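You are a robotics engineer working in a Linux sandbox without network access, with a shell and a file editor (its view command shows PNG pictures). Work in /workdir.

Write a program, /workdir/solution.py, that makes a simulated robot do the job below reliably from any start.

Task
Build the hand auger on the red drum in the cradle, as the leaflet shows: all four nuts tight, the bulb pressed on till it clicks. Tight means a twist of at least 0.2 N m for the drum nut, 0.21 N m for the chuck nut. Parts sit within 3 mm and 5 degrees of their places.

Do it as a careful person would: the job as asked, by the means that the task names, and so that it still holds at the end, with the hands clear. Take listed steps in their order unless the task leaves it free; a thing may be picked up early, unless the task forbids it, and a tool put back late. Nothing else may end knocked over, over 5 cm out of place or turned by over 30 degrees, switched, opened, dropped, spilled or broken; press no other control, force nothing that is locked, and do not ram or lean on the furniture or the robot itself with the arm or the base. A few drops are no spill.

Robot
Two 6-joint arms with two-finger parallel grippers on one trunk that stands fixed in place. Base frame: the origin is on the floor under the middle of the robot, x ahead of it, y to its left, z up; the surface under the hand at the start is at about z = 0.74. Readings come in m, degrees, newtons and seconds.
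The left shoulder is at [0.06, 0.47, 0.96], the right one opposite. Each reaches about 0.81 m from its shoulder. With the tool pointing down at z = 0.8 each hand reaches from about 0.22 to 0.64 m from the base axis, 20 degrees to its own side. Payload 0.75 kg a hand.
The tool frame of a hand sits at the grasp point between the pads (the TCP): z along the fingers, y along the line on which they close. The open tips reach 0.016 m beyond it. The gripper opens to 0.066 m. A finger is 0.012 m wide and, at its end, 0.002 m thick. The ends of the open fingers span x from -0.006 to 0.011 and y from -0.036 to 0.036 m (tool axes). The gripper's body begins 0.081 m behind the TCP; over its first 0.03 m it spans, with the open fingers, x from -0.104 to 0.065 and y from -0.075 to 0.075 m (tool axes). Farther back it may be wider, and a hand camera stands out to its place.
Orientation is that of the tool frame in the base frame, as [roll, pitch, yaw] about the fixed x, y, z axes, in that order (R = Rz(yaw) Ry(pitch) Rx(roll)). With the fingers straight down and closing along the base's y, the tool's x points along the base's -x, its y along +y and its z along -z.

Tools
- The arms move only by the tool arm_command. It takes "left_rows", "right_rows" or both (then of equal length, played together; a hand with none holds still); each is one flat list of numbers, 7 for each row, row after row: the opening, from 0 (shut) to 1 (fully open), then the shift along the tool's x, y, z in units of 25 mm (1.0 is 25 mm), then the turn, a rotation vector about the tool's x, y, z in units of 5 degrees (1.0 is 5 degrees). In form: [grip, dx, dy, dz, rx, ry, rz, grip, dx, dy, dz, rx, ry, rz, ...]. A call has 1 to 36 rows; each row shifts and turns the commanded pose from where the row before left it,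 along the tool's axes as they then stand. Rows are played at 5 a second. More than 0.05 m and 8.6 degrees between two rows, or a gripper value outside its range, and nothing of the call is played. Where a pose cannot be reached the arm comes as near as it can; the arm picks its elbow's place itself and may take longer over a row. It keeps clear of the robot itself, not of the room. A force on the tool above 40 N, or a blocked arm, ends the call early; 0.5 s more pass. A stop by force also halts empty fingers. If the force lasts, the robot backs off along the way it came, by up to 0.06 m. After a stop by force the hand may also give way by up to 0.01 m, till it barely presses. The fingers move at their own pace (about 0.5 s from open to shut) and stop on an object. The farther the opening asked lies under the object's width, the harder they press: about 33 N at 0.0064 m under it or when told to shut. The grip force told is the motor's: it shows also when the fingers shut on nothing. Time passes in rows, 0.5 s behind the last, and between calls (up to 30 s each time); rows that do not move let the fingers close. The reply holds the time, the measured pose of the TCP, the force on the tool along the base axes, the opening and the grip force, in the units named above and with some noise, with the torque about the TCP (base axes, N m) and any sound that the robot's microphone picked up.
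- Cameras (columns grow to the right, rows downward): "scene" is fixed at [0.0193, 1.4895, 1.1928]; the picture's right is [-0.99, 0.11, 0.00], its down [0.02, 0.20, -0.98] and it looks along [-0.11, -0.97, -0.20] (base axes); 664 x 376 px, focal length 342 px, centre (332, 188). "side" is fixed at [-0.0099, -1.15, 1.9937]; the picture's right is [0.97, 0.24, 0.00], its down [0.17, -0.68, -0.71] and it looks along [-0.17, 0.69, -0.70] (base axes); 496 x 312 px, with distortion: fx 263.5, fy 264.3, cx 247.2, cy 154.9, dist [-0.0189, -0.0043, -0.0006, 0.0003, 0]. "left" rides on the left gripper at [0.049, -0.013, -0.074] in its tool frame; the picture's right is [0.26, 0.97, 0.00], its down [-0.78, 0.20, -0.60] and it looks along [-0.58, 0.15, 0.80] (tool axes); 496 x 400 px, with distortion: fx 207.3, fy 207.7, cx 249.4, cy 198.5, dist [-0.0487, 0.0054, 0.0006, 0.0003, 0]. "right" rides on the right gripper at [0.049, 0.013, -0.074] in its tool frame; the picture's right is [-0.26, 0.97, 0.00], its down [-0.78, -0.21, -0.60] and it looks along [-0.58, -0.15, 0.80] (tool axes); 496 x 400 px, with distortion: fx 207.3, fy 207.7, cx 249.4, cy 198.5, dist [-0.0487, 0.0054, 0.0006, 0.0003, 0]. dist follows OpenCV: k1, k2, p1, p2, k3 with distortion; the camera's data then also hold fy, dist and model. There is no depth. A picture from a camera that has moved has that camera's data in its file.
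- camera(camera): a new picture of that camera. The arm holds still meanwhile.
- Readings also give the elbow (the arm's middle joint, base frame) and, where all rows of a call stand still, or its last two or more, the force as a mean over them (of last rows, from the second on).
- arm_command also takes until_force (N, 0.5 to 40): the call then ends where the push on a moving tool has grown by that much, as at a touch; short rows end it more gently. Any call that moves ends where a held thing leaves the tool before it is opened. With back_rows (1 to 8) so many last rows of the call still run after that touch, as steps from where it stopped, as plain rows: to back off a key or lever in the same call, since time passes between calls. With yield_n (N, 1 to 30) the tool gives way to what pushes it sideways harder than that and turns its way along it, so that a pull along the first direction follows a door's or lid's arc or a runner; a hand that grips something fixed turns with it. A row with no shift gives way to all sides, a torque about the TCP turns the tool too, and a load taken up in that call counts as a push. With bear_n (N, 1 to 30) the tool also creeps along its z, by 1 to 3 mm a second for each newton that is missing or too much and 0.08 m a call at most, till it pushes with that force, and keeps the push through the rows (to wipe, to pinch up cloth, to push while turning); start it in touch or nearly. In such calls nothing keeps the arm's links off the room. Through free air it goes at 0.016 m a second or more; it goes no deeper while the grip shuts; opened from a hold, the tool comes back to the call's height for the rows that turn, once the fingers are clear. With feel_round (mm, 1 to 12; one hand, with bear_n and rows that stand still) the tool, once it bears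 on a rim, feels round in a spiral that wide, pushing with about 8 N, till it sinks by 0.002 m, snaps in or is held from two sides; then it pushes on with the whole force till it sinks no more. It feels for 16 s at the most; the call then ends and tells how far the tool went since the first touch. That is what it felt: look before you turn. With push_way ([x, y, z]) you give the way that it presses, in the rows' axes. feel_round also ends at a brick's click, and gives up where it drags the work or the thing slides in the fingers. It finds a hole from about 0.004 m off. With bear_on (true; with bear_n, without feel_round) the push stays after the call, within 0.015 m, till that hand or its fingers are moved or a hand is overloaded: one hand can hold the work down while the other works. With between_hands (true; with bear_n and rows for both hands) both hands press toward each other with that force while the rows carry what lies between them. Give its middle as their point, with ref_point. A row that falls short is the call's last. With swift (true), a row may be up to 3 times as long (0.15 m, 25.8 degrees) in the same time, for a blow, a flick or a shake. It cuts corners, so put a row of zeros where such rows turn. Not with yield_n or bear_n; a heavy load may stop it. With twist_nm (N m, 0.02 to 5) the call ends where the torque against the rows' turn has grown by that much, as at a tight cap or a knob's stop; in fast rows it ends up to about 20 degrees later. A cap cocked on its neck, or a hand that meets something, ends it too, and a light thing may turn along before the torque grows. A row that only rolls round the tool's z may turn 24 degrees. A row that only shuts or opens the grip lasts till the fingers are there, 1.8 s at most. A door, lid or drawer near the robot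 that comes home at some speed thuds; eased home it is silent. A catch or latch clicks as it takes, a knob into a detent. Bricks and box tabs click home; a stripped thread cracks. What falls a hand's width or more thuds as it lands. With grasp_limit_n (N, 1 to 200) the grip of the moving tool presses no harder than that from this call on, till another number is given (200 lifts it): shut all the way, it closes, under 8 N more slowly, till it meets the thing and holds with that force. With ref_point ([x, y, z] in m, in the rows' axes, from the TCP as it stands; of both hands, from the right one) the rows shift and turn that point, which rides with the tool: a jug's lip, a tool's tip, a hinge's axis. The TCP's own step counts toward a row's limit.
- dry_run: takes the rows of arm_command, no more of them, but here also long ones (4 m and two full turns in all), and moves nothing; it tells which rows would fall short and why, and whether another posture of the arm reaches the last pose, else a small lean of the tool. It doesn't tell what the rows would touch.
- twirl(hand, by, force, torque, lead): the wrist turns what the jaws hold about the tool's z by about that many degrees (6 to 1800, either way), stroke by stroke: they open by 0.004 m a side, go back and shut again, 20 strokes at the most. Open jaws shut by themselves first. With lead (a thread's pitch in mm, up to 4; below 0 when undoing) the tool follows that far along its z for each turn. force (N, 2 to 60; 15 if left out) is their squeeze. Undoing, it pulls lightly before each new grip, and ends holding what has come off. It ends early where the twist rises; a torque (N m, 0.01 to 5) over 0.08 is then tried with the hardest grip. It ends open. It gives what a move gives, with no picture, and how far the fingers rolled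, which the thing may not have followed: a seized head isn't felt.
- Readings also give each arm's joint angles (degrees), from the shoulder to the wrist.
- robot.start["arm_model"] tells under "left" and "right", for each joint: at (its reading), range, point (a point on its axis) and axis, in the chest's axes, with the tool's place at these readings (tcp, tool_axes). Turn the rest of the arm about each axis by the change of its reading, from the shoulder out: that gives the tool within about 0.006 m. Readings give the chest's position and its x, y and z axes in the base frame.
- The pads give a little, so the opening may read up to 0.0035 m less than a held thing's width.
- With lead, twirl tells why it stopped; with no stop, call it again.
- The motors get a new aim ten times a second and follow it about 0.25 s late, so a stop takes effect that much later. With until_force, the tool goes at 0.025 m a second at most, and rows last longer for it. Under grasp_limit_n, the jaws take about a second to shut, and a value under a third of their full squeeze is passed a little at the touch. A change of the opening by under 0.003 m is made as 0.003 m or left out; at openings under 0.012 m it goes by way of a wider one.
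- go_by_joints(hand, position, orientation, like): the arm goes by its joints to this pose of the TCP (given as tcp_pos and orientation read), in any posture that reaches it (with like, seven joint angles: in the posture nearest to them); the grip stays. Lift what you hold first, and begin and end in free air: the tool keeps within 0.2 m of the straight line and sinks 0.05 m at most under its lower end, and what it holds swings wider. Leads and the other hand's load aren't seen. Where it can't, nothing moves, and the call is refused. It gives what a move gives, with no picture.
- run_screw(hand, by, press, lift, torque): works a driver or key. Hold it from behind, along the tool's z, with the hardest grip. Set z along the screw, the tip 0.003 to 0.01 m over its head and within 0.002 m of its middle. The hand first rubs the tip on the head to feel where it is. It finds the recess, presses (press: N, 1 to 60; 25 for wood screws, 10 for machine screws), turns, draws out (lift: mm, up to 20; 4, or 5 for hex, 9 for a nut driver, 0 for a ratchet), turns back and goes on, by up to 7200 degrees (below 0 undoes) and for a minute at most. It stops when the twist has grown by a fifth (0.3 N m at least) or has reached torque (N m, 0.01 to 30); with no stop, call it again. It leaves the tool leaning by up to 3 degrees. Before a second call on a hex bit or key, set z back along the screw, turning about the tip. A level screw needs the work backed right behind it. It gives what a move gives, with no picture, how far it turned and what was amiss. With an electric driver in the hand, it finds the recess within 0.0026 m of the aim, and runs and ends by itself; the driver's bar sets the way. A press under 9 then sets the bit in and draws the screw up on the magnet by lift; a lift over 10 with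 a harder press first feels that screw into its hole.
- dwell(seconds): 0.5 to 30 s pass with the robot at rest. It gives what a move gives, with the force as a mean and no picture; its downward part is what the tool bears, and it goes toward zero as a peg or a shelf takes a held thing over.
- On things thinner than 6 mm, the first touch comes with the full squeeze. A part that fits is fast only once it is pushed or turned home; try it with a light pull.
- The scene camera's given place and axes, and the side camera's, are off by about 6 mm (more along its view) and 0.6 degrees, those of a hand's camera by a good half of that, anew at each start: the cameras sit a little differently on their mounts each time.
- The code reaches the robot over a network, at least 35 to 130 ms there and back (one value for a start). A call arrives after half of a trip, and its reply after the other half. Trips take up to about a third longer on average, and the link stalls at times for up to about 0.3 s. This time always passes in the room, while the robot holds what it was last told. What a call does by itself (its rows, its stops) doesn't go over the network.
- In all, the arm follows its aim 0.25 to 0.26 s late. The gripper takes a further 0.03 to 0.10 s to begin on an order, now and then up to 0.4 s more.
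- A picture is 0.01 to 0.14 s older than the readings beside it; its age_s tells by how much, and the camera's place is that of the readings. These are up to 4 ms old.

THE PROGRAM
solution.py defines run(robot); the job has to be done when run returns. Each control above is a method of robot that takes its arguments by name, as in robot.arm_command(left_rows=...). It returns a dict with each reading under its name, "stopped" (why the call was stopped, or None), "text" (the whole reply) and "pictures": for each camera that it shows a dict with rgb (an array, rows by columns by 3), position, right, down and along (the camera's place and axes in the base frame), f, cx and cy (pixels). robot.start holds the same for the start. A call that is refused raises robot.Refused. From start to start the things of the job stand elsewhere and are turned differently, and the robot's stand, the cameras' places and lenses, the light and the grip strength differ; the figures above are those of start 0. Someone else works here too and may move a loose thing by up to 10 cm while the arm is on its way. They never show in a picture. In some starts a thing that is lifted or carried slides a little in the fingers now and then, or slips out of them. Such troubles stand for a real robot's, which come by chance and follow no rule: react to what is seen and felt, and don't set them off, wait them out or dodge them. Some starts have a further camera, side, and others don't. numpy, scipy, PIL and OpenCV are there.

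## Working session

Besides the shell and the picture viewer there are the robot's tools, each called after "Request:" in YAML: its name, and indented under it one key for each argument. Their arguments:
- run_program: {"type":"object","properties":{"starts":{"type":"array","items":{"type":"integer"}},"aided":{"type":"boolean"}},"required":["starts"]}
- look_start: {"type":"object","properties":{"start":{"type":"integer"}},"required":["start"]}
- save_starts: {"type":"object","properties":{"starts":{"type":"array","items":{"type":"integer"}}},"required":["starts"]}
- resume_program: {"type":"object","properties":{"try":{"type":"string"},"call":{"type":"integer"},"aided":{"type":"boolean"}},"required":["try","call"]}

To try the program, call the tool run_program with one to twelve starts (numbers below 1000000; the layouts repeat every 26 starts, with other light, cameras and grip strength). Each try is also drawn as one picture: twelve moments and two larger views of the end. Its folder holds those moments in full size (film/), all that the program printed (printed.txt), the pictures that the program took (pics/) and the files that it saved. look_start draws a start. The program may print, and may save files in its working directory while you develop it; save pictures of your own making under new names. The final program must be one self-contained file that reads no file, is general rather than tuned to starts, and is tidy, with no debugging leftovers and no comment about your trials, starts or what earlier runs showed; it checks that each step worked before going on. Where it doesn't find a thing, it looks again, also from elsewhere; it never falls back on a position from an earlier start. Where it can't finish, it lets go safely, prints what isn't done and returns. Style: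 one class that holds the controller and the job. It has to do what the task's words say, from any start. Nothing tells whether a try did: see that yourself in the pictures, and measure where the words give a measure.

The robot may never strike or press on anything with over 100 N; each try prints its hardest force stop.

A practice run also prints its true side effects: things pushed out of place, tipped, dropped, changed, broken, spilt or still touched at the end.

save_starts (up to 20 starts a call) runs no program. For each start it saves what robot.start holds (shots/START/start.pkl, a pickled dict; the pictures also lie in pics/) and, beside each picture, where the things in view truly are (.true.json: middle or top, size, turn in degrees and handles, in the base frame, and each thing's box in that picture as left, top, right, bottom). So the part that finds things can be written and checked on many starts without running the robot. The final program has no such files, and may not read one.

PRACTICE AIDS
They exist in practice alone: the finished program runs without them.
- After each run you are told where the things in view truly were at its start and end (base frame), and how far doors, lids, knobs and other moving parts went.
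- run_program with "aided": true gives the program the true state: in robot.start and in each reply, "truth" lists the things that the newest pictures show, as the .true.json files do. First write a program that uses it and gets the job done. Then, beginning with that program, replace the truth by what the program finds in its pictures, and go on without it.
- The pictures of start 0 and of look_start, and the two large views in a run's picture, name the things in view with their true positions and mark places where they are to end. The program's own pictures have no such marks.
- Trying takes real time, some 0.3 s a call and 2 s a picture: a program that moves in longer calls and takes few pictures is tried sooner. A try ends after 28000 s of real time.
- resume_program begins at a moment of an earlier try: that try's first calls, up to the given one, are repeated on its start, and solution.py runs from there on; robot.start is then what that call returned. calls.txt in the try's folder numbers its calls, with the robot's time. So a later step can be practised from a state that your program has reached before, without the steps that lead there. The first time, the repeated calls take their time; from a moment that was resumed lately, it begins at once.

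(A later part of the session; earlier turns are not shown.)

```bash
cd /workdir; ls; ls dev; wc -l dev/*.py; cat tmp/mock_a.txt; ls runs/048*
```

```text
dev
old
pics
runs
shots
solution.py
start0
tmp
__pycache__
base.py
dbg.py
e1.py
e10.py
e11.py
e12.py
e13.py
e14.py
e15.py
e2.py
e3.py
e4.py
e5.py
e6.py
e7.py
e8.py
e9.py
full.py
geo.py
hand.py
harness.py
harness_old.py
job_0.py
job_1.py
job_2.py
job_3.py
job_4.py
job_5.py
kin.py
lib.py
mk.sh
scan.py
shapefit.py
shapes.py
sight.py
space.py
t1.py
    74 dev/base.py
    34 dev/dbg.py
    27 dev/e1.py
    17 dev/e10.py
    18 dev/e11.py
     8 dev/e12.py
    26 dev/e13.py
    54 dev/e14.py
     2 dev/e15.py
    18 dev/e2.py
    16 dev/e3.py
    15 dev/e4.py
    20 dev/e5.py
    29 dev/e6.py
     9 dev/e7.py
    21 dev/e8.py
    20 dev/e9.py
  2031 dev/full.py
   310 dev/geo.py
    84 dev/hand.py
   119 dev/harness.py
   211 dev/harness_old.py
   327 dev/job_0.py
   230 dev/job_1.py
   248 dev/job_2.py
   171 dev/job_3.py
   105 dev/job_4.py
    72 dev/job_5.py
    74 dev/kin.py
   878 dev/lib.py
   223 dev/scan.py
    45 dev/shapefit.py
   123 dev/shapes.py
    29 dev/sight.py
    35 dev/space.py
    59 dev/t1.py
  5782 total
1 steps 7 clock 630 ['[57 102s 79 83] recover there is no way to grip the nut [None, None]\n', '[89 161s 94 93] recover there is no way to grip the nut [None, None]\n', "[259 583s 130 133] TROUBLE there is no way to grip the nut ['start_nut', 'present', 'fetch', 'plan', 'plan']\n", '[259 583s 130 133] recover  [None, None]\n']
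4 steps 11 clock 992 ['[62 112s 198 91] recover there is no way to grip the ring [None, None]\n', '[95 171s 208 101] recover there is no way to grip the ring [None, None]\n', "[464 944s 391 172] TROUBLE there is no way to grip the ring ['slide_on', 'present', 'fetch', 'plan', 'plan']\n", '[464 944s 391 172] recover  [None, None]\n']
25 steps 5 clock 1111 ['[57 99s 183 100] recover there is no way to grip the grip [None, None]\n', '[90 155s 204 118] recover there is no way to grip the grip [None, None]\n', "[298 536s 313 213] TROUBLE the nut could not be picked up ['start_nut', 'present', 'fetch']\n", '[298 536s 313 213] recover  [None, None]\n']
10 steps 14 clock 1256 ["[518 1018s 172 188] TROUBLE there is no way to grip the collet ['slide_on', 'present', 'fetch', 'plan', 'plan']\n", '[518 1018s 172 188] recover  [None, None]\n', "[578 1143s 184 201] TROUBLE the collet does not sit in its place ['slide_on', 'let_be']\n", '[578 1143s 184 201] recover  [None, None]\n']
12 steps 19 clock 1489 ["[250 549s 138 143] TROUBLE there is no way to grip the nut ['start_nut', 'present', 'fetch', 'plan', 'plan']\n", '[250 549s 138 143] recover  [None, None]\n', "[257 566s 139 145] TROUBLE there is no way to grip the nut ['start_nut', 'present', 'fetch', 'plan', 'plan']\n", '[257 566s 139 145] recover  [None, None]\n']
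7 steps 8 clock 938 ["[381 823s 147 161] TROUBLE a straight way is out of reach ['fasten_nut', 'tighten_nut', 'line', 'straight']\n", '[381 823s 147 161] recover  [None, None]\n', "[422 877s 151 165] TROUBLE a straight way is out of reach ['fasten_nut', 'tighten_nut', 'line', 'straight']\n", '[422 877s 151 165] recover  [None, None]\n']
14 steps 19 clock 1552 ['[787 1537s 214 232] recover  [None, None]\n']
runs/048_start26:
calls.txt
film
film.png
log.pkl
out.txt
pics
printed.txt
solution.py
state_00.pkl
state_01.pkl
state_02.pkl
state_03.pkl
state_04.pkl
state_05.pkl
state_06.pkl
state_07.pkl
state_08.pkl
state_09.pkl
state_10.pkl
state_11.pkl
state_12.pkl
state_13.pkl
state_14.pkl
state_15.pkl
state_16.pkl
state_17.pkl
state_18.pkl
views.pkl

runs/048_start28:
calls.txt
film
film.png
log.pkl
out.txt
pics
printed.txt
solution.py
state_00.pkl
state_01.pkl
state_02.pkl
state_03.pkl
state_04.pkl
state_05.pkl
state_06.pkl
state_07.pkl
state_08.pkl
state_09.pkl
state_10.pkl
state_11.pkl
state_12.pkl
state_13.pkl
state_14.pkl
state_15.pkl
state_16.pkl
state_17.pkl
state_18.pkl
views.pkl

runs/048_start29:
calls.txt
film
film.png
log.pkl
out.txt
pics
printed.txt
solution.py
state_00.pkl
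state_01.pkl
state_02.pkl
state_03.pkl
state_04.pkl
state_05.pkl
state_06.pkl
state_07.pkl
state_08.pkl
state_09.pkl
state_10.pkl
state_11.pkl
state_12.pkl
views.pkl

runs/048_start35:
calls.txt
film
film.png
log.pkl
out.txt
pics
printed.txt
solution.py
state_00.pkl
state_01.pkl
state_02.pkl
state_03.pkl
state_04.pkl
state_05.pkl
state_06.pkl
state_07.pkl
state_08.pkl
state_09.pkl
state_10.pkl
state_11.pkl
state_12.pkl
state_13.pkl
state_14.pkl
state_15.pkl
state_16.pkl
state_17.pkl
state_18.pkl
views.pkl

runs/048_start39:
calls.txt
film
film.png
log.pkl
out.txt
pics
printed.txt
solution.py
state_00.pkl
state_01.pkl
state_02.pkl
state_03.pkl
state_04.pkl
state_05.pkl
state_06.pkl
state_07.pkl
state_08.pkl
state_09.pkl
views.pkl

runs/048_start6:
calls.txt
film
film.png
log.pkl
out.txt
pics
printed.txt
solution.py
state_00.pkl
state_01.pkl
state_02.pkl
state_03.pkl
state_04.pkl
state_05.pkl
state_06.pkl
state_07.pkl
state_08.pkl
state_09.pkl
state_10.pkl
state_11.pkl
state_12.pkl
state_13.pkl
state_14.pkl
state_15.pkl
state_16.pkl
state_17.pkl
state_18.pkl
views.pkl
```

```bash
cd /workdir; cat dev/job_0.py dev/job_1.py
```

```text
# ---------------------------------------------------------------- the job

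OFFSET_SPREAD = np.array([1.5, 1.5, 2, 3, 3, 3, 0.006, 0.006, 0.006, 0.25, 0.25, 0.25])


class Trouble(Exception):
    """A step that did not work out."""


class Job:
    """The controller of the two arms and the steps of building the auger."""

    def __init__(self, robot):
        self.robot = robot
        self.arms = [Bag(name=name, side=side, shoulder=np.array([0.06, 0.47 * side, 0.96]), grip=1.0, way=np.zeros(6),
                         offsets=np.zeros(12), held=None, parked=False) for name, side in (('left', 1), ('right', -1))]
        self.parts = [Bag(kind=step.kind, step=step, place=None, seat=None) for step in STEPS]
        self.drum = Bag(kind=DRUM, place=None, seat=np.eye(4))
        self.sightings, self.clutter, self.table, self.boards = [], bare_space(), None, None
        self.sense(robot.start)
        for arm in self.arms:
            self.reckon(arm)
            arm.mount = inverse(forward(arm, arm.q)) @ make_view(robot.start['pictures'][arm.name]).pose

    # ------------------------------------------------------------ moving

    def sense(self, reply):
        self.reply = reply
        for arm in self.arms:
            rotation = Rotation.from_euler('xyz', reply[arm.name + '_orientation'], degrees=True).as_matrix()
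            arm.q = backward(arm, pose(reply[arm.name + '_tcp_pos'], rotation))
            arm.opening = reply[arm.name + '_opening']

    @staticmethod
    def tool(arm, q=None, offsets=None):
        """Where the tool truly is at some joint readings, by default the present ones."""
        offsets = arm.offsets if offsets is None else offsets
        return pose(offsets[6:9]) @ forward(arm, (arm.q if q is None else q) + offsets[:6])

    def eye(self, arm, q=None, offsets=None):
        offsets = arm.offsets if offsets is None else offsets
        return self.tool(arm, q, offsets) @ pose(rotation=spin(offsets[9:])) @ arm.mount

    @staticmethod
    def joints(arm, tool):
        """The joint readings that put the tool at a pose, or None if it is out of reach."""
        q = backward(arm, pose(-arm.offsets[6:9]) @ tool) - arm.offsets[:6]
        return q if (LOWEST < q).all() and (q < HIGHEST).all() else None

    @staticmethod
    def lead(arm, q, way, push=0.0):
        """How far the joints' aims must lie beyond their places, against weight and friction and to push with a force."""
        levers = np.degrees(jacobian(arm, q)[:3])
        load = levers.T @ (UP * (arm.held.kind.weight if arm.held else 0) + push)
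        return levers[2] * SAG + (load + way * np.maximum(FRICTION + 0.2 * load * np.sign(levers[2]), 0)) / STIFFNESS

    def reckon(self, arm):
        """Finds the joints' aims from the motors' torques, after a call that has moved them by itself."""
        force, torque = (np.array(self.reply[arm.name + name]) for name in ('_force', '_ft_torque'))
        slope = jacobian(arm, arm.q, (0, 0, -HAND))
        torques = -np.r_[np.degrees(slope[:3, :3]).T @ force, slope[3:, 3:].T @ torque]
        arm.aim = arm.q + np.degrees(jacobian(arm, arm.q)[2]) * SAG + (torques - IDLE_TORQUE) / STIFFNESS
        arm.way = np.zeros(6)

    def play(self, arm, aims, **options):
        """Sends aims for the joints as rows; tells whether all of them were played."""
        rows, last = [], arm.aim
        for aim in aims:
            distance, angle = apart(forward(arm, last), forward(arm, aim))
            stages = np.linspace(last, aim, int(max(distance / 0.04, angle / 7.5)) + 2)
            for a, b in zip(stages, stages[1:]):
                step = inverse(forward(arm, a)) @ forward(arm, b)
                rows.append([arm.grip, *step[:3, 3] / 0.025, *spin_of(step[:3, :3]) / 5])
            last = aim
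        arm.aim = last
        for first in range(0, len(rows), 36):
            flat = [float(value) for row in rows[first:first + 36] for value in row]
            self.sense(self.robot.arm_command(**{arm.name + '_rows': flat}, **options))
            if self.reply['stopped']:
                self.reckon(arm)
            if arm.held and (arm.opening < 0.5 * arm.held.hold.width or 'left the tool' in (self.reply['stopped'] or '')):
                thing, arm.held = arm.held, None
                thing.place = None
                raise Trouble(f'the {thing.kind.name} slipped out of the fingers')
            if self.reply['stopped']:
                return False
        return True

    def drive(self, arm, steps, rest=0, **options):
        """Plays steps of joint readings and pushes; a row before each turning back takes up the big joints' friction."""
        aims, last = [], arm.q
        for q, push in steps:
            if q is None:
                raise Trouble('a way is out of reach')
            if abs(q - last).max() > 1e-6:
                way = np.tanh((q - last) / ONSET)
                if abs(way - arm.way)[1:3].max() > 0.6:
                    aims.append(last + self.lead(arm, last, way, push))
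                arm.way = way
            aims.append(q + self.lead(arm, q, arm.way, push))
            last = q
        return self.play(arm, aims + aims[-1:] * rest, **options)

    def follow(self, arm, path, pace=0.03, rest=1, gain=0.7):
        """Leads the arm through joint readings, by pace metres a row at the most."""
        stages = [arm.q]
        for q in path:
            distance, angle = apart(forward(arm, stages[-1]), forward(arm, q))
            count = int(max(distance / pace, angle / 6.5, abs(q - stages[-1]).max() / 6.5)) + 1
            stages += list(np.linspace(stages[-1], q, count + 1)[1:])
        done = self.drive(arm, [(q, 0.0) for q in stages[1:]], rest)
        if done:
            self.rebase(arm, stages[-1], gain)
        return done

    @staticmethod
    def rebase(arm, q, gain):
        """Puts part of the joints' distance from q down to their aims not being where they were thought to be."""
        arm.aim = arm.aim + gain * (arm.q - q)

    def straight(self, arm, start, end, step=0.02):
        """Joint readings along a straight line of the tool."""
        distance, angle = apart(start, end)
        count = int(max(distance / step, angle / 6)) + 1
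        path = [self.joints(arm, between(start, end, (k + 1) / count)) for k in range(count)]
        if any(q is None for q in path):
            raise Trouble('a straight way is out of reach')
        return path

    def line(self, arm, tool, pace=0.02):
        return self.follow(arm, self.straight(arm, self.tool(arm), tool, pace), 1.1 * pace)

    def miss(self, arm, tool, point):
        """The shift of a point of the tool, and the turn, that lead to a pose."""
        now = self.tool(arm)
        return np.r_[carry(tool, point) - carry(now, point), spin_of(tool[:3, :3] @ now[:3, :3].T)]

    def trim(self, arm, tool, point, upright=0.3, turning=(0.5, 0.5, 0.5), push=0.0):
        """One fine move toward a pose; the shoulder, whose friction is large, turns back only where it must."""
        weights = np.r_[1 / MM, 1 / MM, upright / MM, turning]
        slope, miss = jacobian(arm, arm.q + arm.offsets[:6], point) * weights[:, None], self.miss(arm, tool, point) * weights
        step, spared = (np.linalg.solve(slope.T @ slope + np.diag(reluctance), slope.T @ miss)
                        for reluctance in ([0.1] * 6, [0.1, 1e6, 0.1, 0.1, 0.1, 0.1]))
        way = np.tanh(step / ONSET)
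        if step[1] * arm.way[1] <= 0 and np.linalg.norm(miss - slope @ spared) < 1:
            step, way = spared, np.tanh(spared / ONSET)
            way[1] = 0.5 * np.sign(arm.way[1])
        q, arm.way = arm.q + step, way
        self.play(arm, [q + self.lead(arm, q, way, push)] * 2)
        return q

    def settle(self, arm, tool, point=PAD, across=0.5 * MM, along=1.5 * MM, tries=5, **options):
        """Corrects the arm in free air till a point of the tool is at its place; tells how far off it is sideways."""
        for attempt in range(tries):
            self.rebase(arm, self.trim(arm, tool, point, 0.7 * across / along, **options), 0.4)
            miss = self.miss(arm, tool, point)
            if np.hypot(*miss[:2]) < across and abs(miss[2]) < along:
                break
        return np.hypot(*miss[:2])

    def set_grip(self, arm, opening, rows=2):
        """Opens or shuts the fingers to a width in metres; with no rows, that happens in the next move."""
        arm.grip = float(np.clip(opening / OPENING, 0, 1))
        self.play(arm, [arm.aim] * rows)

    # ------------------------------------------------------------ keeping clear

    @property
    def things(self):
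        """The drum and the parts whose places are known."""
        return [thing for thing in (self.drum, *self.parts) if thing.place is not None]

    def space(self, but=(), hand=None):
        """A grid of distances from the clutter, from the known things but some, and from a hand."""
        space = self.clutter.copy()
        for thing in self.things:
            if not any(thing is spared for spared in (*but, *(arm.held for arm in self.arms))):
                stamp(space, posts_of(thing.kind, thing.place))
        if hand and not hand.parked:
            stamp(space, [(x, y, radius, 0, z + radius)
                          for (x, y, z), radius in zip(carry(self.tool(hand), HAND_BALLS[:, :3]), HAND_BALLS[:, 3])])
        return space

    def other(self, arm):
        return self.arms[arm.side > 0]

    def room(self, arm, tools, body, space):
        """How clear some points of the tool, and the forearm, are at each of some poses."""
        swings = np.nan_to_num(backward(arm, pose(-arm.offsets[6:9]) @ tools)[:, :2])
        elbows = arm.shoulder + Rotation.from_euler('ZY', swings, degrees=True).apply(UPPER_ARM)
        forearms = np.linspace(elbows, tools[:, :3, 3] - HAND * tools[:, :3, 2], 15, axis=1)
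        return np.minimum(clearance(space, tools, body), gaps(space, forearms).min(1) - FOREARM_RADIUS)

    @staticmethod
    def body(arm):
        """Points on the hand and on what it holds, in the tool's frame."""
        if not arm.held:
            return hand_points(arm.side, max(arm.opening, arm.grip * OPENING))
        return np.vstack([hand_points(arm.side, arm.opening), carry(arm.held.grasp, post_points(arm.held.kind.posts))])

    def raised(self, arm, tool, height):
        """The joint readings with the tool lifted to a height, and drawn in as far as reach demands."""
        inward = unit((arm.shoulder - tool[:3, 3]) * [1, 1, 0])
        for back in np.arange(0, 0.2, 0.01):
            q = self.joints(arm, pose(UP * max(height - tool[2, 3], 0) + back * inward) @ tool)
            if q is not None:
                return q
        return self.joints(arm, tool)

    def route(self, arm, goal):
        """Joint readings at the corners of the lowest clear way to a pose, or of the least tight one."""
        ends, body, space = np.array([self.tool(arm), goal]), self.body(arm), self.space(hand=self.other(arm))
        rooms, best = self.room(arm, ends, body, space), (np.inf, None)
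        for height in np.r_[0, np.arange(ends[:, 2, 3].min() + 0.03, 1.25, 0.03)]:
            corners = [self.raised(arm, end, height) for end in ends if end[2, 3] < height]
            corners = [arm.q] + [q for q in corners if q is not None] + [self.joints(arm, goal)]
            tools = np.array([self.tool(arm, q) for a, b in zip(corners, corners[1:])
                              for q in np.linspace(a, b, 2 + int((abs(b - a) / [2, 2, 2, 4, 4, 6]).max()))[1:]])
            away = tools[:, None, :3, 3] - ends[:, :3, 3]
            need = np.minimum((rooms - MM + 0.2 * np.linalg.norm(away, axis=2)).min(1), 0.025)
            floor = np.minimum(TABLE - 0.02 + 1.5 * np.linalg.norm(away[..., :2], axis=2).min(1), 0.83)
            lowest = (tools[:, 2, :3] @ body.T).min(1) + tools[:, 2, 3]
            short = np.maximum(need - self.room(arm, tools, body, space), floor - lowest).max()
            if short < best[0]:
                best = short, corners[1:]
            if short <= 0:
                break
        return best[1]

    def travel(self, arm, goal, pace=0.035, alone=True):
        """Takes the tool to a pose; unless it is to stay, the other arm first gets out of the way."""
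        if self.joints(arm, goal) is None:
            raise Trouble('a place is out of reach')
        if alone:
            self.park(self.other(arm))
        arm.parked = False
        for _ in range(3):
            if self.follow(arm, self.route(arm, goal), pace) and apart(self.tool(arm), goal)[0] < 0.02:
                return
        raise Trouble('the arm does not get where it should')

    def park(self, arm):
        if not arm.parked:
            self.travel(arm, pose([0.3, 0.47 * arm.side, 1.05], attitude(0, 0)), alone=False)
            arm.parked = True

    # ------------------------------------------------------------ looking

    def look(self, arm):
        view = make_view(self.robot.camera(camera=arm.name)['pictures'][arm.name])
        view.arm, view.q, view.opening, view.pose = arm, arm.q, arm.opening, self.eye(arm)
        view.mount = inverse(self.tool(arm)) @ view.pose
        view.screens = list(zip(FINGERS, finger_places(arm.mount, arm.opening)))
        return view

    def gauge_camera(self, arm):
        """Finds how the camera sits on the hand, from the fingers seen against the wall."""
        best = 0.0, arm.mount
        for azimuth, tilt in ((0, 70), (-25, 60), (15, 45)):
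            self.travel(arm, pose([0.45, 0.3 * arm.side, 1.1], attitude(azimuth * arm.side, tilt)))
            views = []
            for opening in (OPENING, 0.033, 0.016):
                self.set_grip(arm, opening)
                views.append(self.look(arm))
            self.set_grip(arm, OPENING)
            mount, score = fit_mount(views, arm.mount)
            best = max(best, (score, mount), key=lambda pair: pair[0])
            if score > 0.85:
                break
        arm.mount = best[1]

    def vantage(self, arm, target, swing, tilt, roll, spot, space):
        """A clear tool pose that has a target at a spot of the tool's frame, or farther along the camera's ray through it."""
        rotation, body = attitude(heading(target - arm.shoulder) + swing, tilt, roll), hand_points(arm.side, OPENING)
        for farther in np.arange(1, 2.5, 0.1):
            tool = pose(target - rotation @ (arm.mount[:3, 3] + farther * (spot - arm.mount[:3, 3])), rotation)
            q = self.joints(arm, tool)
            if q is not None and 28 < q[2] < 135 and self.room(arm, tool[None], body, space)[0] > 0.02:
                return tool
        return None

    def look_from(self, arm, tool):
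        """A picture from a pose, with the fingers open."""
        self.set_grip(arm, OPENING, 0)
        self.travel(arm, tool)
        return self.look(arm)

    def sight_drum(self, view, reach, yaws):
        """Adds a view of the drum to the sightings; tells whether it shows the drum well."""
< truncated lines 292-300 >
...f):
        """Finds the joints' offsets and the drum's place that best explain all sightings of the drum."""
        def misfit(x):
            drum = pose(x[24:27], turn('z', x[27]))
            rows = [x[:24] / np.tile(OFFSET_SPREAD, 2), [(x[26] - RIM) / 0.002]]
            for seen in self.sightings:
                place = inverse(self.eye(seen.arm, seen.q, x[:12] if seen.arm.side > 0 else x[12:24])) @ drum
                change = cv2.Rodrigues(place[:3, :3] @ seen.place[:3, :3].T)[0].ravel()
                rows.append(seen.weight @ np.r_[(place - seen.place)[:3, 3], np.degrees(change)])
            return np.concatenate(rows)

        start = np.r_[self.arms[0].offsets, self.arms[1].offsets, self.drum.place[:3, 3], heading(self.drum.place[:3, 0])]
        scale = np.r_[OFFSET_SPREAD, OFFSET_SPREAD, 0.006, 0.006, 0.006, 2]
        x = least_squares(misfit, start, x_scale=scale, loss='soft_l1', f_scale=2, max_nfev=8).x
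        self.arms[0].offsets, self.arms[1].offsets, self.drum.place = x[:12], x[12:24], pose(x[24:27], turn('z', x[27]))

    def gauge_arm(self, arm):
        """Looks at the drum from many sides, to learn how the arm's readings are off; tells the views."""
        count, views = 0, []
        for swing, tilt, roll in ((0, 25, 0), (0, 10, 40), (35, 35, 0), (45, 55, 15), (0, 55, 0), (-45, 55, -15),
                                  (-35, 35, 0), (0, 15, -45), (0, 40, 0)):
            tool = self.vantage(arm, self.drum.place[:3, 3], swing, tilt, roll, np.array([0.005, 0, 0.14]), self.space())
            if tool is not None:
                views.append(self.look_from(arm, tool))
                count += self.sight_drum(views[-1], 40 if count < 2 else 15, np.arange(-12, 13, 4) if count < 2 else (-4, 0, 4))
        if count < 3:
            raise Trouble('the drum is not seen well enough')
        return views

    # ------------------------------------------------------------ choosing grasps

    def stance(self, arm, paths, opening, space, tips=0.5 * MM):
        """The cost of taking the tool through each of some rows of poses; it is endless where that cannot be done."""
        tools, points = paths.reshape(-1, 4, 4), hand_points(arm.side, opening)
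        strains = strain(backward(arm, pose(-arm.offsets[6:9]) @ tools) - arm.offsets[:6])
        costs, tip = strains.reshape(paths.shape[:2]).max(1), points[:, 2] >= -0.005
        for part, least, enough, price in ((points[~tip][::30], 2.5 * MM, 0, 0), (points[tip], tips, 0.004, 100),
                                           (points[~tip], 2.5 * MM, 0.014, 130)):
            some = np.flatnonzero(costs < np.inf)
            if len(some):
                room = self.room(arm, paths[some].reshape(-1, 4, 4), part, space).reshape(len(some), -1).min(1)
                costs[some] += np.where(room < least, np.inf, price * np.maximum(enough - room, 0))
        return costs

    def grasp_costs(self, arm, way, places, wanted, space, margin=MARGIN):
        """The cost of each wanted grasp, by tilt and azimuth in the part's frame, for holding a part at all of some places."""
        wanted = wanted & way.clear & (abs((places[0] @ way.tools)[..., 2, 1]) < 0.2)
        costs = np.full(wanted.shape, np.inf)
        costs[wanted] = self.stance(arm, np.array(places) @ way.tools[wanted][:, None], way.width + margin, space)
        return costs

    def table_costs(self, way, place, wanted, space):
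        """The grasp costs of both arms for a part on the table."""
        places = [pose(UP * rise) @ place for rise in (0, HOVER / 2, HOVER)]
        return np.array([self.grasp_costs(arm, way, places, mask, space) for arm, mask in zip(self.arms, wanted)])

    def best_move(self, thing, way, starts, ends, target):
        """The cheapest arm and grasp for taking a part to a target, given the grasp costs at both ends."""
        later = (ends[:, :, None, :] + target.spin_cost(AZIMUTHS[None, :] - AZIMUTHS[:, None])).min(3)
        costs = starts + later + abs(TILTS - thing.kind.tilt)[:, None] / 30
        side, i, k = np.unravel_index(costs.argmin(), costs.shape)
        return Bag(cost=costs.min(), arm=self.arms[side], way=way, grasp=way.tools[i, k], target=target)

    def plan(self, thing, goal, direct=True):
        """The best next move that takes a part toward a goal: straight there, or to a better place on the table."""
        holds, space = thing.kind.holds, self.space([thing])
        ends = np.array([self.grasp_costs(arm, holds[0], goal.places, USUAL[0], space, 0.004) for arm in self.arms])
        starts = [self.table_costs(way, thing.place, [True, True], space) for way in holds]
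        best = self.best_move(thing, holds[0], starts[0], ends if direct else ends + np.inf, goal)
        for place in self.resting_places(thing, space) if best.cost > 4.5 and np.min(starts) < np.inf else ():
            rest = self.goal(thing, place, 0.0, HOVER)
            onward = self.best_move(thing, holds[0], self.table_costs(holds[0], place, USUAL | (not upright(place)), space), ends, goal)
            for way, start in zip(holds, starts):
                wanted = (start < np.inf).any(2, keepdims=True)
                move = self.best_move(thing, way, start, self.table_costs(way, place, wanted, space), rest)
                move.cost += min(onward.cost, 30) + 2 + (way is not holds[0]) + bool(way.aside)
                best = min(best, move, key=lambda option: option.cost)
            if best.cost < np.min(starts) + 5.5:
                break
        if best.cost == np.inf:
            raise Trouble(f'there is no way to grip the {thing.kind.name}')
        return best

    @staticmethod
    def goal(thing, place, low, high, free=False):
        """A place for a part, reached from between two heights above it; a free part may be turned there afterwards."""
        period = thing.kind.period if upright(place) else 360

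        def spin_cost(turned):
            off = abs(wrap(turned, period or 5))
            return np.where(off < 2.5, 0.0, 1 + off / 80 if free else np.inf)

        return Bag(place=place, places=[pose(UP * rise) @ place for rise in (low, high)], spin_cost=spin_cost)

    def resting_places(self, thing, space):
        """Clear places on the table where both hands get at a part, the best first."""
        radius = thing.kind.posts[0, 2]
        inland = (distance_transform_edt(self.table) * GRID_STEP > radius + 0.03) & (SPOTS[..., 0] > 0.28)
        spots = SPOTS[::5, ::5][inland[::5, ::5]] + UP * TABLE
        room = gaps(space, spots) - radius
        far = np.max([np.linalg.norm((spots - arm.shoulder)[:, :2], axis=1) for arm in self.arms], 0)
        chosen = []
        for k in np.argsort(10 * np.maximum(far, 0.52) - 30 * room):
            if room[k] > 0.022 and far[k] < 0.75 and len(chosen) < 4 and all(np.linalg.norm(spots[k] - other) > 0.05 for other in chosen):
                chosen.append(spots[k])
        yaws = (-60, 120, -30, 150, 60, -120, 0, 180, 90, -90) if thing.kind.period == 360 else (0,)
        places = [pose(spot, turn('z', yaw)) for spot in chosen for yaw in yaws]
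        if not upright(thing.place):
            places += [pose(spot + UP * radius, turn('z', yaw) @ turn('y', 90)) for spot in chosen[:2] for yaw in (140, -40, -140)]
        return [place for place in places if gaps(space, carry(place, post_points(thing.kind.posts))).min() > 0.011]

    # ------------------------------------------------------------ handling parts

    @staticmethod
    def confirm(thing, views, reach, least):
        """Fits a part's place to the views of the hand that is about to grip it; tells whether the last one shows it there."""
        found = refine(thing.kind, thing.place, views, reach)
        if found.scores[-1] > least:
            thing.place = found.place
        return found.scores[-1] > least

    @staticmethod
    def regrasped(thing, change):
        """A held part's pose in the tool after it has shifted and turned between the pads."""
        pivot = pose(thing.hold.pad)
        return nudged(pivot, change) @ inverse(pivot) @ thing.grasp

    def gauge_grasp(self, arm):
        """Fits how the held part sits in the fingers, also where it has slid down or swung in them; tells how far it has."""
        view, thing = self.look(arm), arm.held

        def layout(x):
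            return [(view, thing.kind.shape, inverse(view.mount) @ self.regrasped(thing, x), view.screens)]

        spread, down = np.array([1.5 * MM, 0.5 * MM, 1.5 * MM, 0.7, 1.5, 0.7]), -self.tool(arm)[2, :3] * [1, 0, 1]
        found = fit(layout, spread, (5, 4, 3, 2, 1.5, 1.5))
        if found.score < 0.75:
            slides = [np.r_[down * slide, 0, swing, 0] for slide in np.arange(0, 0.03, 0.002) for swing in range(-20, 21, 4)]
            slides.sort(key=lambda x: -edge_score(view, contour(*layout(x)[0], 5)))
            for slide in slides[:3]:
                slid = fit(lambda x: layout(x + slide), spread * 1.5, (5, 4, 3, 2, 1.5, 1.5))
                if slid.score > found.score + 0.06:
                    found, found.x = slid, slid.x + slide
        thing.grasp, thing.fit = self.regrasped(thing, found.x), found
        return np.linalg.norm(found.x[:3]) + abs(found.x[4]) * MM

    def pick(self, thing, move, least):
        """Grips a part and lifts it; tells whether it was still where it had been seen, by some least score of its edges."""
        arm, way, grasp = move.arm, move.way, move.grasp
        self.park(self.other(arm))
        self.set_grip(arm, way.width + MARGIN, 0)
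        self.travel(arm, pose(UP * HOVER) @ thing.place @ grasp)
        views = [self.look(arm)]
        if not self.confirm(thing, views, 0.007, least):
            return False
        self.line(arm, pose(UP * (0.008 if way.aside else 0.004)) @ thing.place @ grasp, 0.01)
        views.append(self.look(arm))
        if not self.confirm(thing, views, 0.003, least):
            self.line(arm, pose(UP * HOVER) @ self.tool(arm), 0.01)
            return False
        self.settle(arm, thing.place @ grasp, way.pad, MM, MM, 4)
        thing.hold, thing.grasp = way, inverse(self.tool(arm)) @ thing.place
        thing.grasp[1, 3] -= carry(thing.grasp @ grasp, way.pad)[1]
        self.set_grip(arm, 0, 4)
        if abs(arm.opening - way.width + MM) < 0.004:
            arm.held = thing
        else:
            self.set_grip(arm, way.width + MARGIN)
        self.line(arm, pose(UP * 0.03) @ self.tool(arm), 0.008)
        if arm.held and self.gauge_grasp(arm) > 0.012:
            self.put_back(arm)
        return bool(arm.held)

    def bring(self, arm, goal):
        """Carries the held part to above a goal, turned as suits the arm; tells by how much it is turned."""
        thing, turns = arm.held, pose(rotation=np.array([turn('z', azimuth) for azimuth in AZIMUTHS]))
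        for _ in range(3):
            paths = np.array(goal.places) @ (turns @ inverse(thing.grasp))[:, None]
            costs = goal.spin_cost(AZIMUTHS) + self.stance(arm, paths, thing.hold.width + 0.004, self.space(), -2 * MM)
            if costs.min() == np.inf:
                break
            self.travel(arm, paths[costs.argmin(), 1], 0.028)
            if self.gauge_grasp(arm) < 0.006:
                return turns[costs.argmin()]
        raise Trouble(f'the {thing.kind.name} sits badly in the fingers')

    def lower(self, arm, goal, point, stage=0.015):
        """Lowers the tool upright onto a pose in stages; tells how far above it something stopped it."""
        above = -self.miss(arm, goal, point)[2]
        while above > MM:
            aim = above - stage if above > 1.3 * stage else 0
            path = self.straight(arm, pose(UP * above) @ goal, pose(UP * aim) @ goal, stage / 3)
            self.follow(arm, path, gain=0)
            start, above = above, -self.miss(arm, goal, point)[2]
            if aim == 0 or above - aim > max(4 * MM, 0.4 * (start - aim)):
                break
            self.rebase(arm, path[-1], 0.5)
        return above

    def release(self, arm, place, margin=0.008):
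        """Lets go of the held part, which is now at a place, and lifts the hand off it."""
        thing, arm.held = arm.held, None
        thing.place = place
        self.drive(arm, [(arm.q, 0.0)])
        self.set_grip(arm, thing.hold.width + margin)
        self.follow(arm, [self.raised(arm, self.tool(arm), self.tool(arm)[2, 3] + rise) for rise in (0.01, 0.02, 0.035)], 0.012)

    def set_down(self, arm, goal):
        """Stands the held part on the table."""
        place = goal.place @ self.bring(arm, goal)
        self.lower(arm, pose(-UP * 0.007) @ place @ inverse(arm.held.grasp), arm.held.hold.pad, 0.012)
        self.release(arm, place)

    def put_back(self, arm):
        """Stands the held part where it was taken from, or else in another clear place."""
        thing = arm.held
        for place in [thing.place] + self.resting_places(thing, self.space()):
            try:
                return self.set_down(arm, self.goal(thing, place, 0.0, HOVER))
            except Trouble:
                if not arm.held:
                    raise
        place = self.tool(arm) @ thing.grasp
        self.travel(arm, pose(thing.place[:3, 3] + UP * HOVER - place[:3, 3]) @ self.tool(arm), 0.028)
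        self.lower(arm, pose(-UP * (HOVER + 0.007)) @ self.tool(arm), thing.hold.pad, 0.012)
        return self.release(arm, thing.place)

    def fetch(self, thing, goal, direct=True):
        """Gets a part into the fingers of an arm that can take it to a goal, by way of the table where it must.

        If it is not to go there directly, it is only moved to a better place.
        """
        for attempt in range(7):
            self.find(thing)
            move = self.plan(thing, goal, direct)
            if self.pick(thing, move, 0.8 * thing.kind.least / (1 + attempt / 3)):
                if move.target is not goal:
                    self.set_down(move.arm, move.target)
                if move.target is goal or not direct:
                    return move.arm
        raise Trouble(f'the {thing.kind.name} could not be picked up')

    def hemmed_in(self, thing, earlier):
        """Whether a part will be hard to grip once some earlier ones are built in."""
        space = self.space([thing, *earlier])
        for part in earlier:
            stamp(space, posts_of(part.kind, self.drum.place @ part.step.seat))
        return self.table_costs(thing.kind.holds[0], thing.place, [True, True], space).min() > 4

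    def gather(self):
        """Moves the small parts that will be hard to get at later to better places, as far as that can be done now."""
        loose = [thing for thing in self.parts if thing.seat is None]
        for k, thing in enumerate(loose):
            if thing.kind.bulk < COIL.bulk and thing.place is not None and self.hemmed_in(thing, loose[:k]):
                try:
                    self.fetch(thing, self.target(thing), False)
                except Trouble:
                    self.recover()
```

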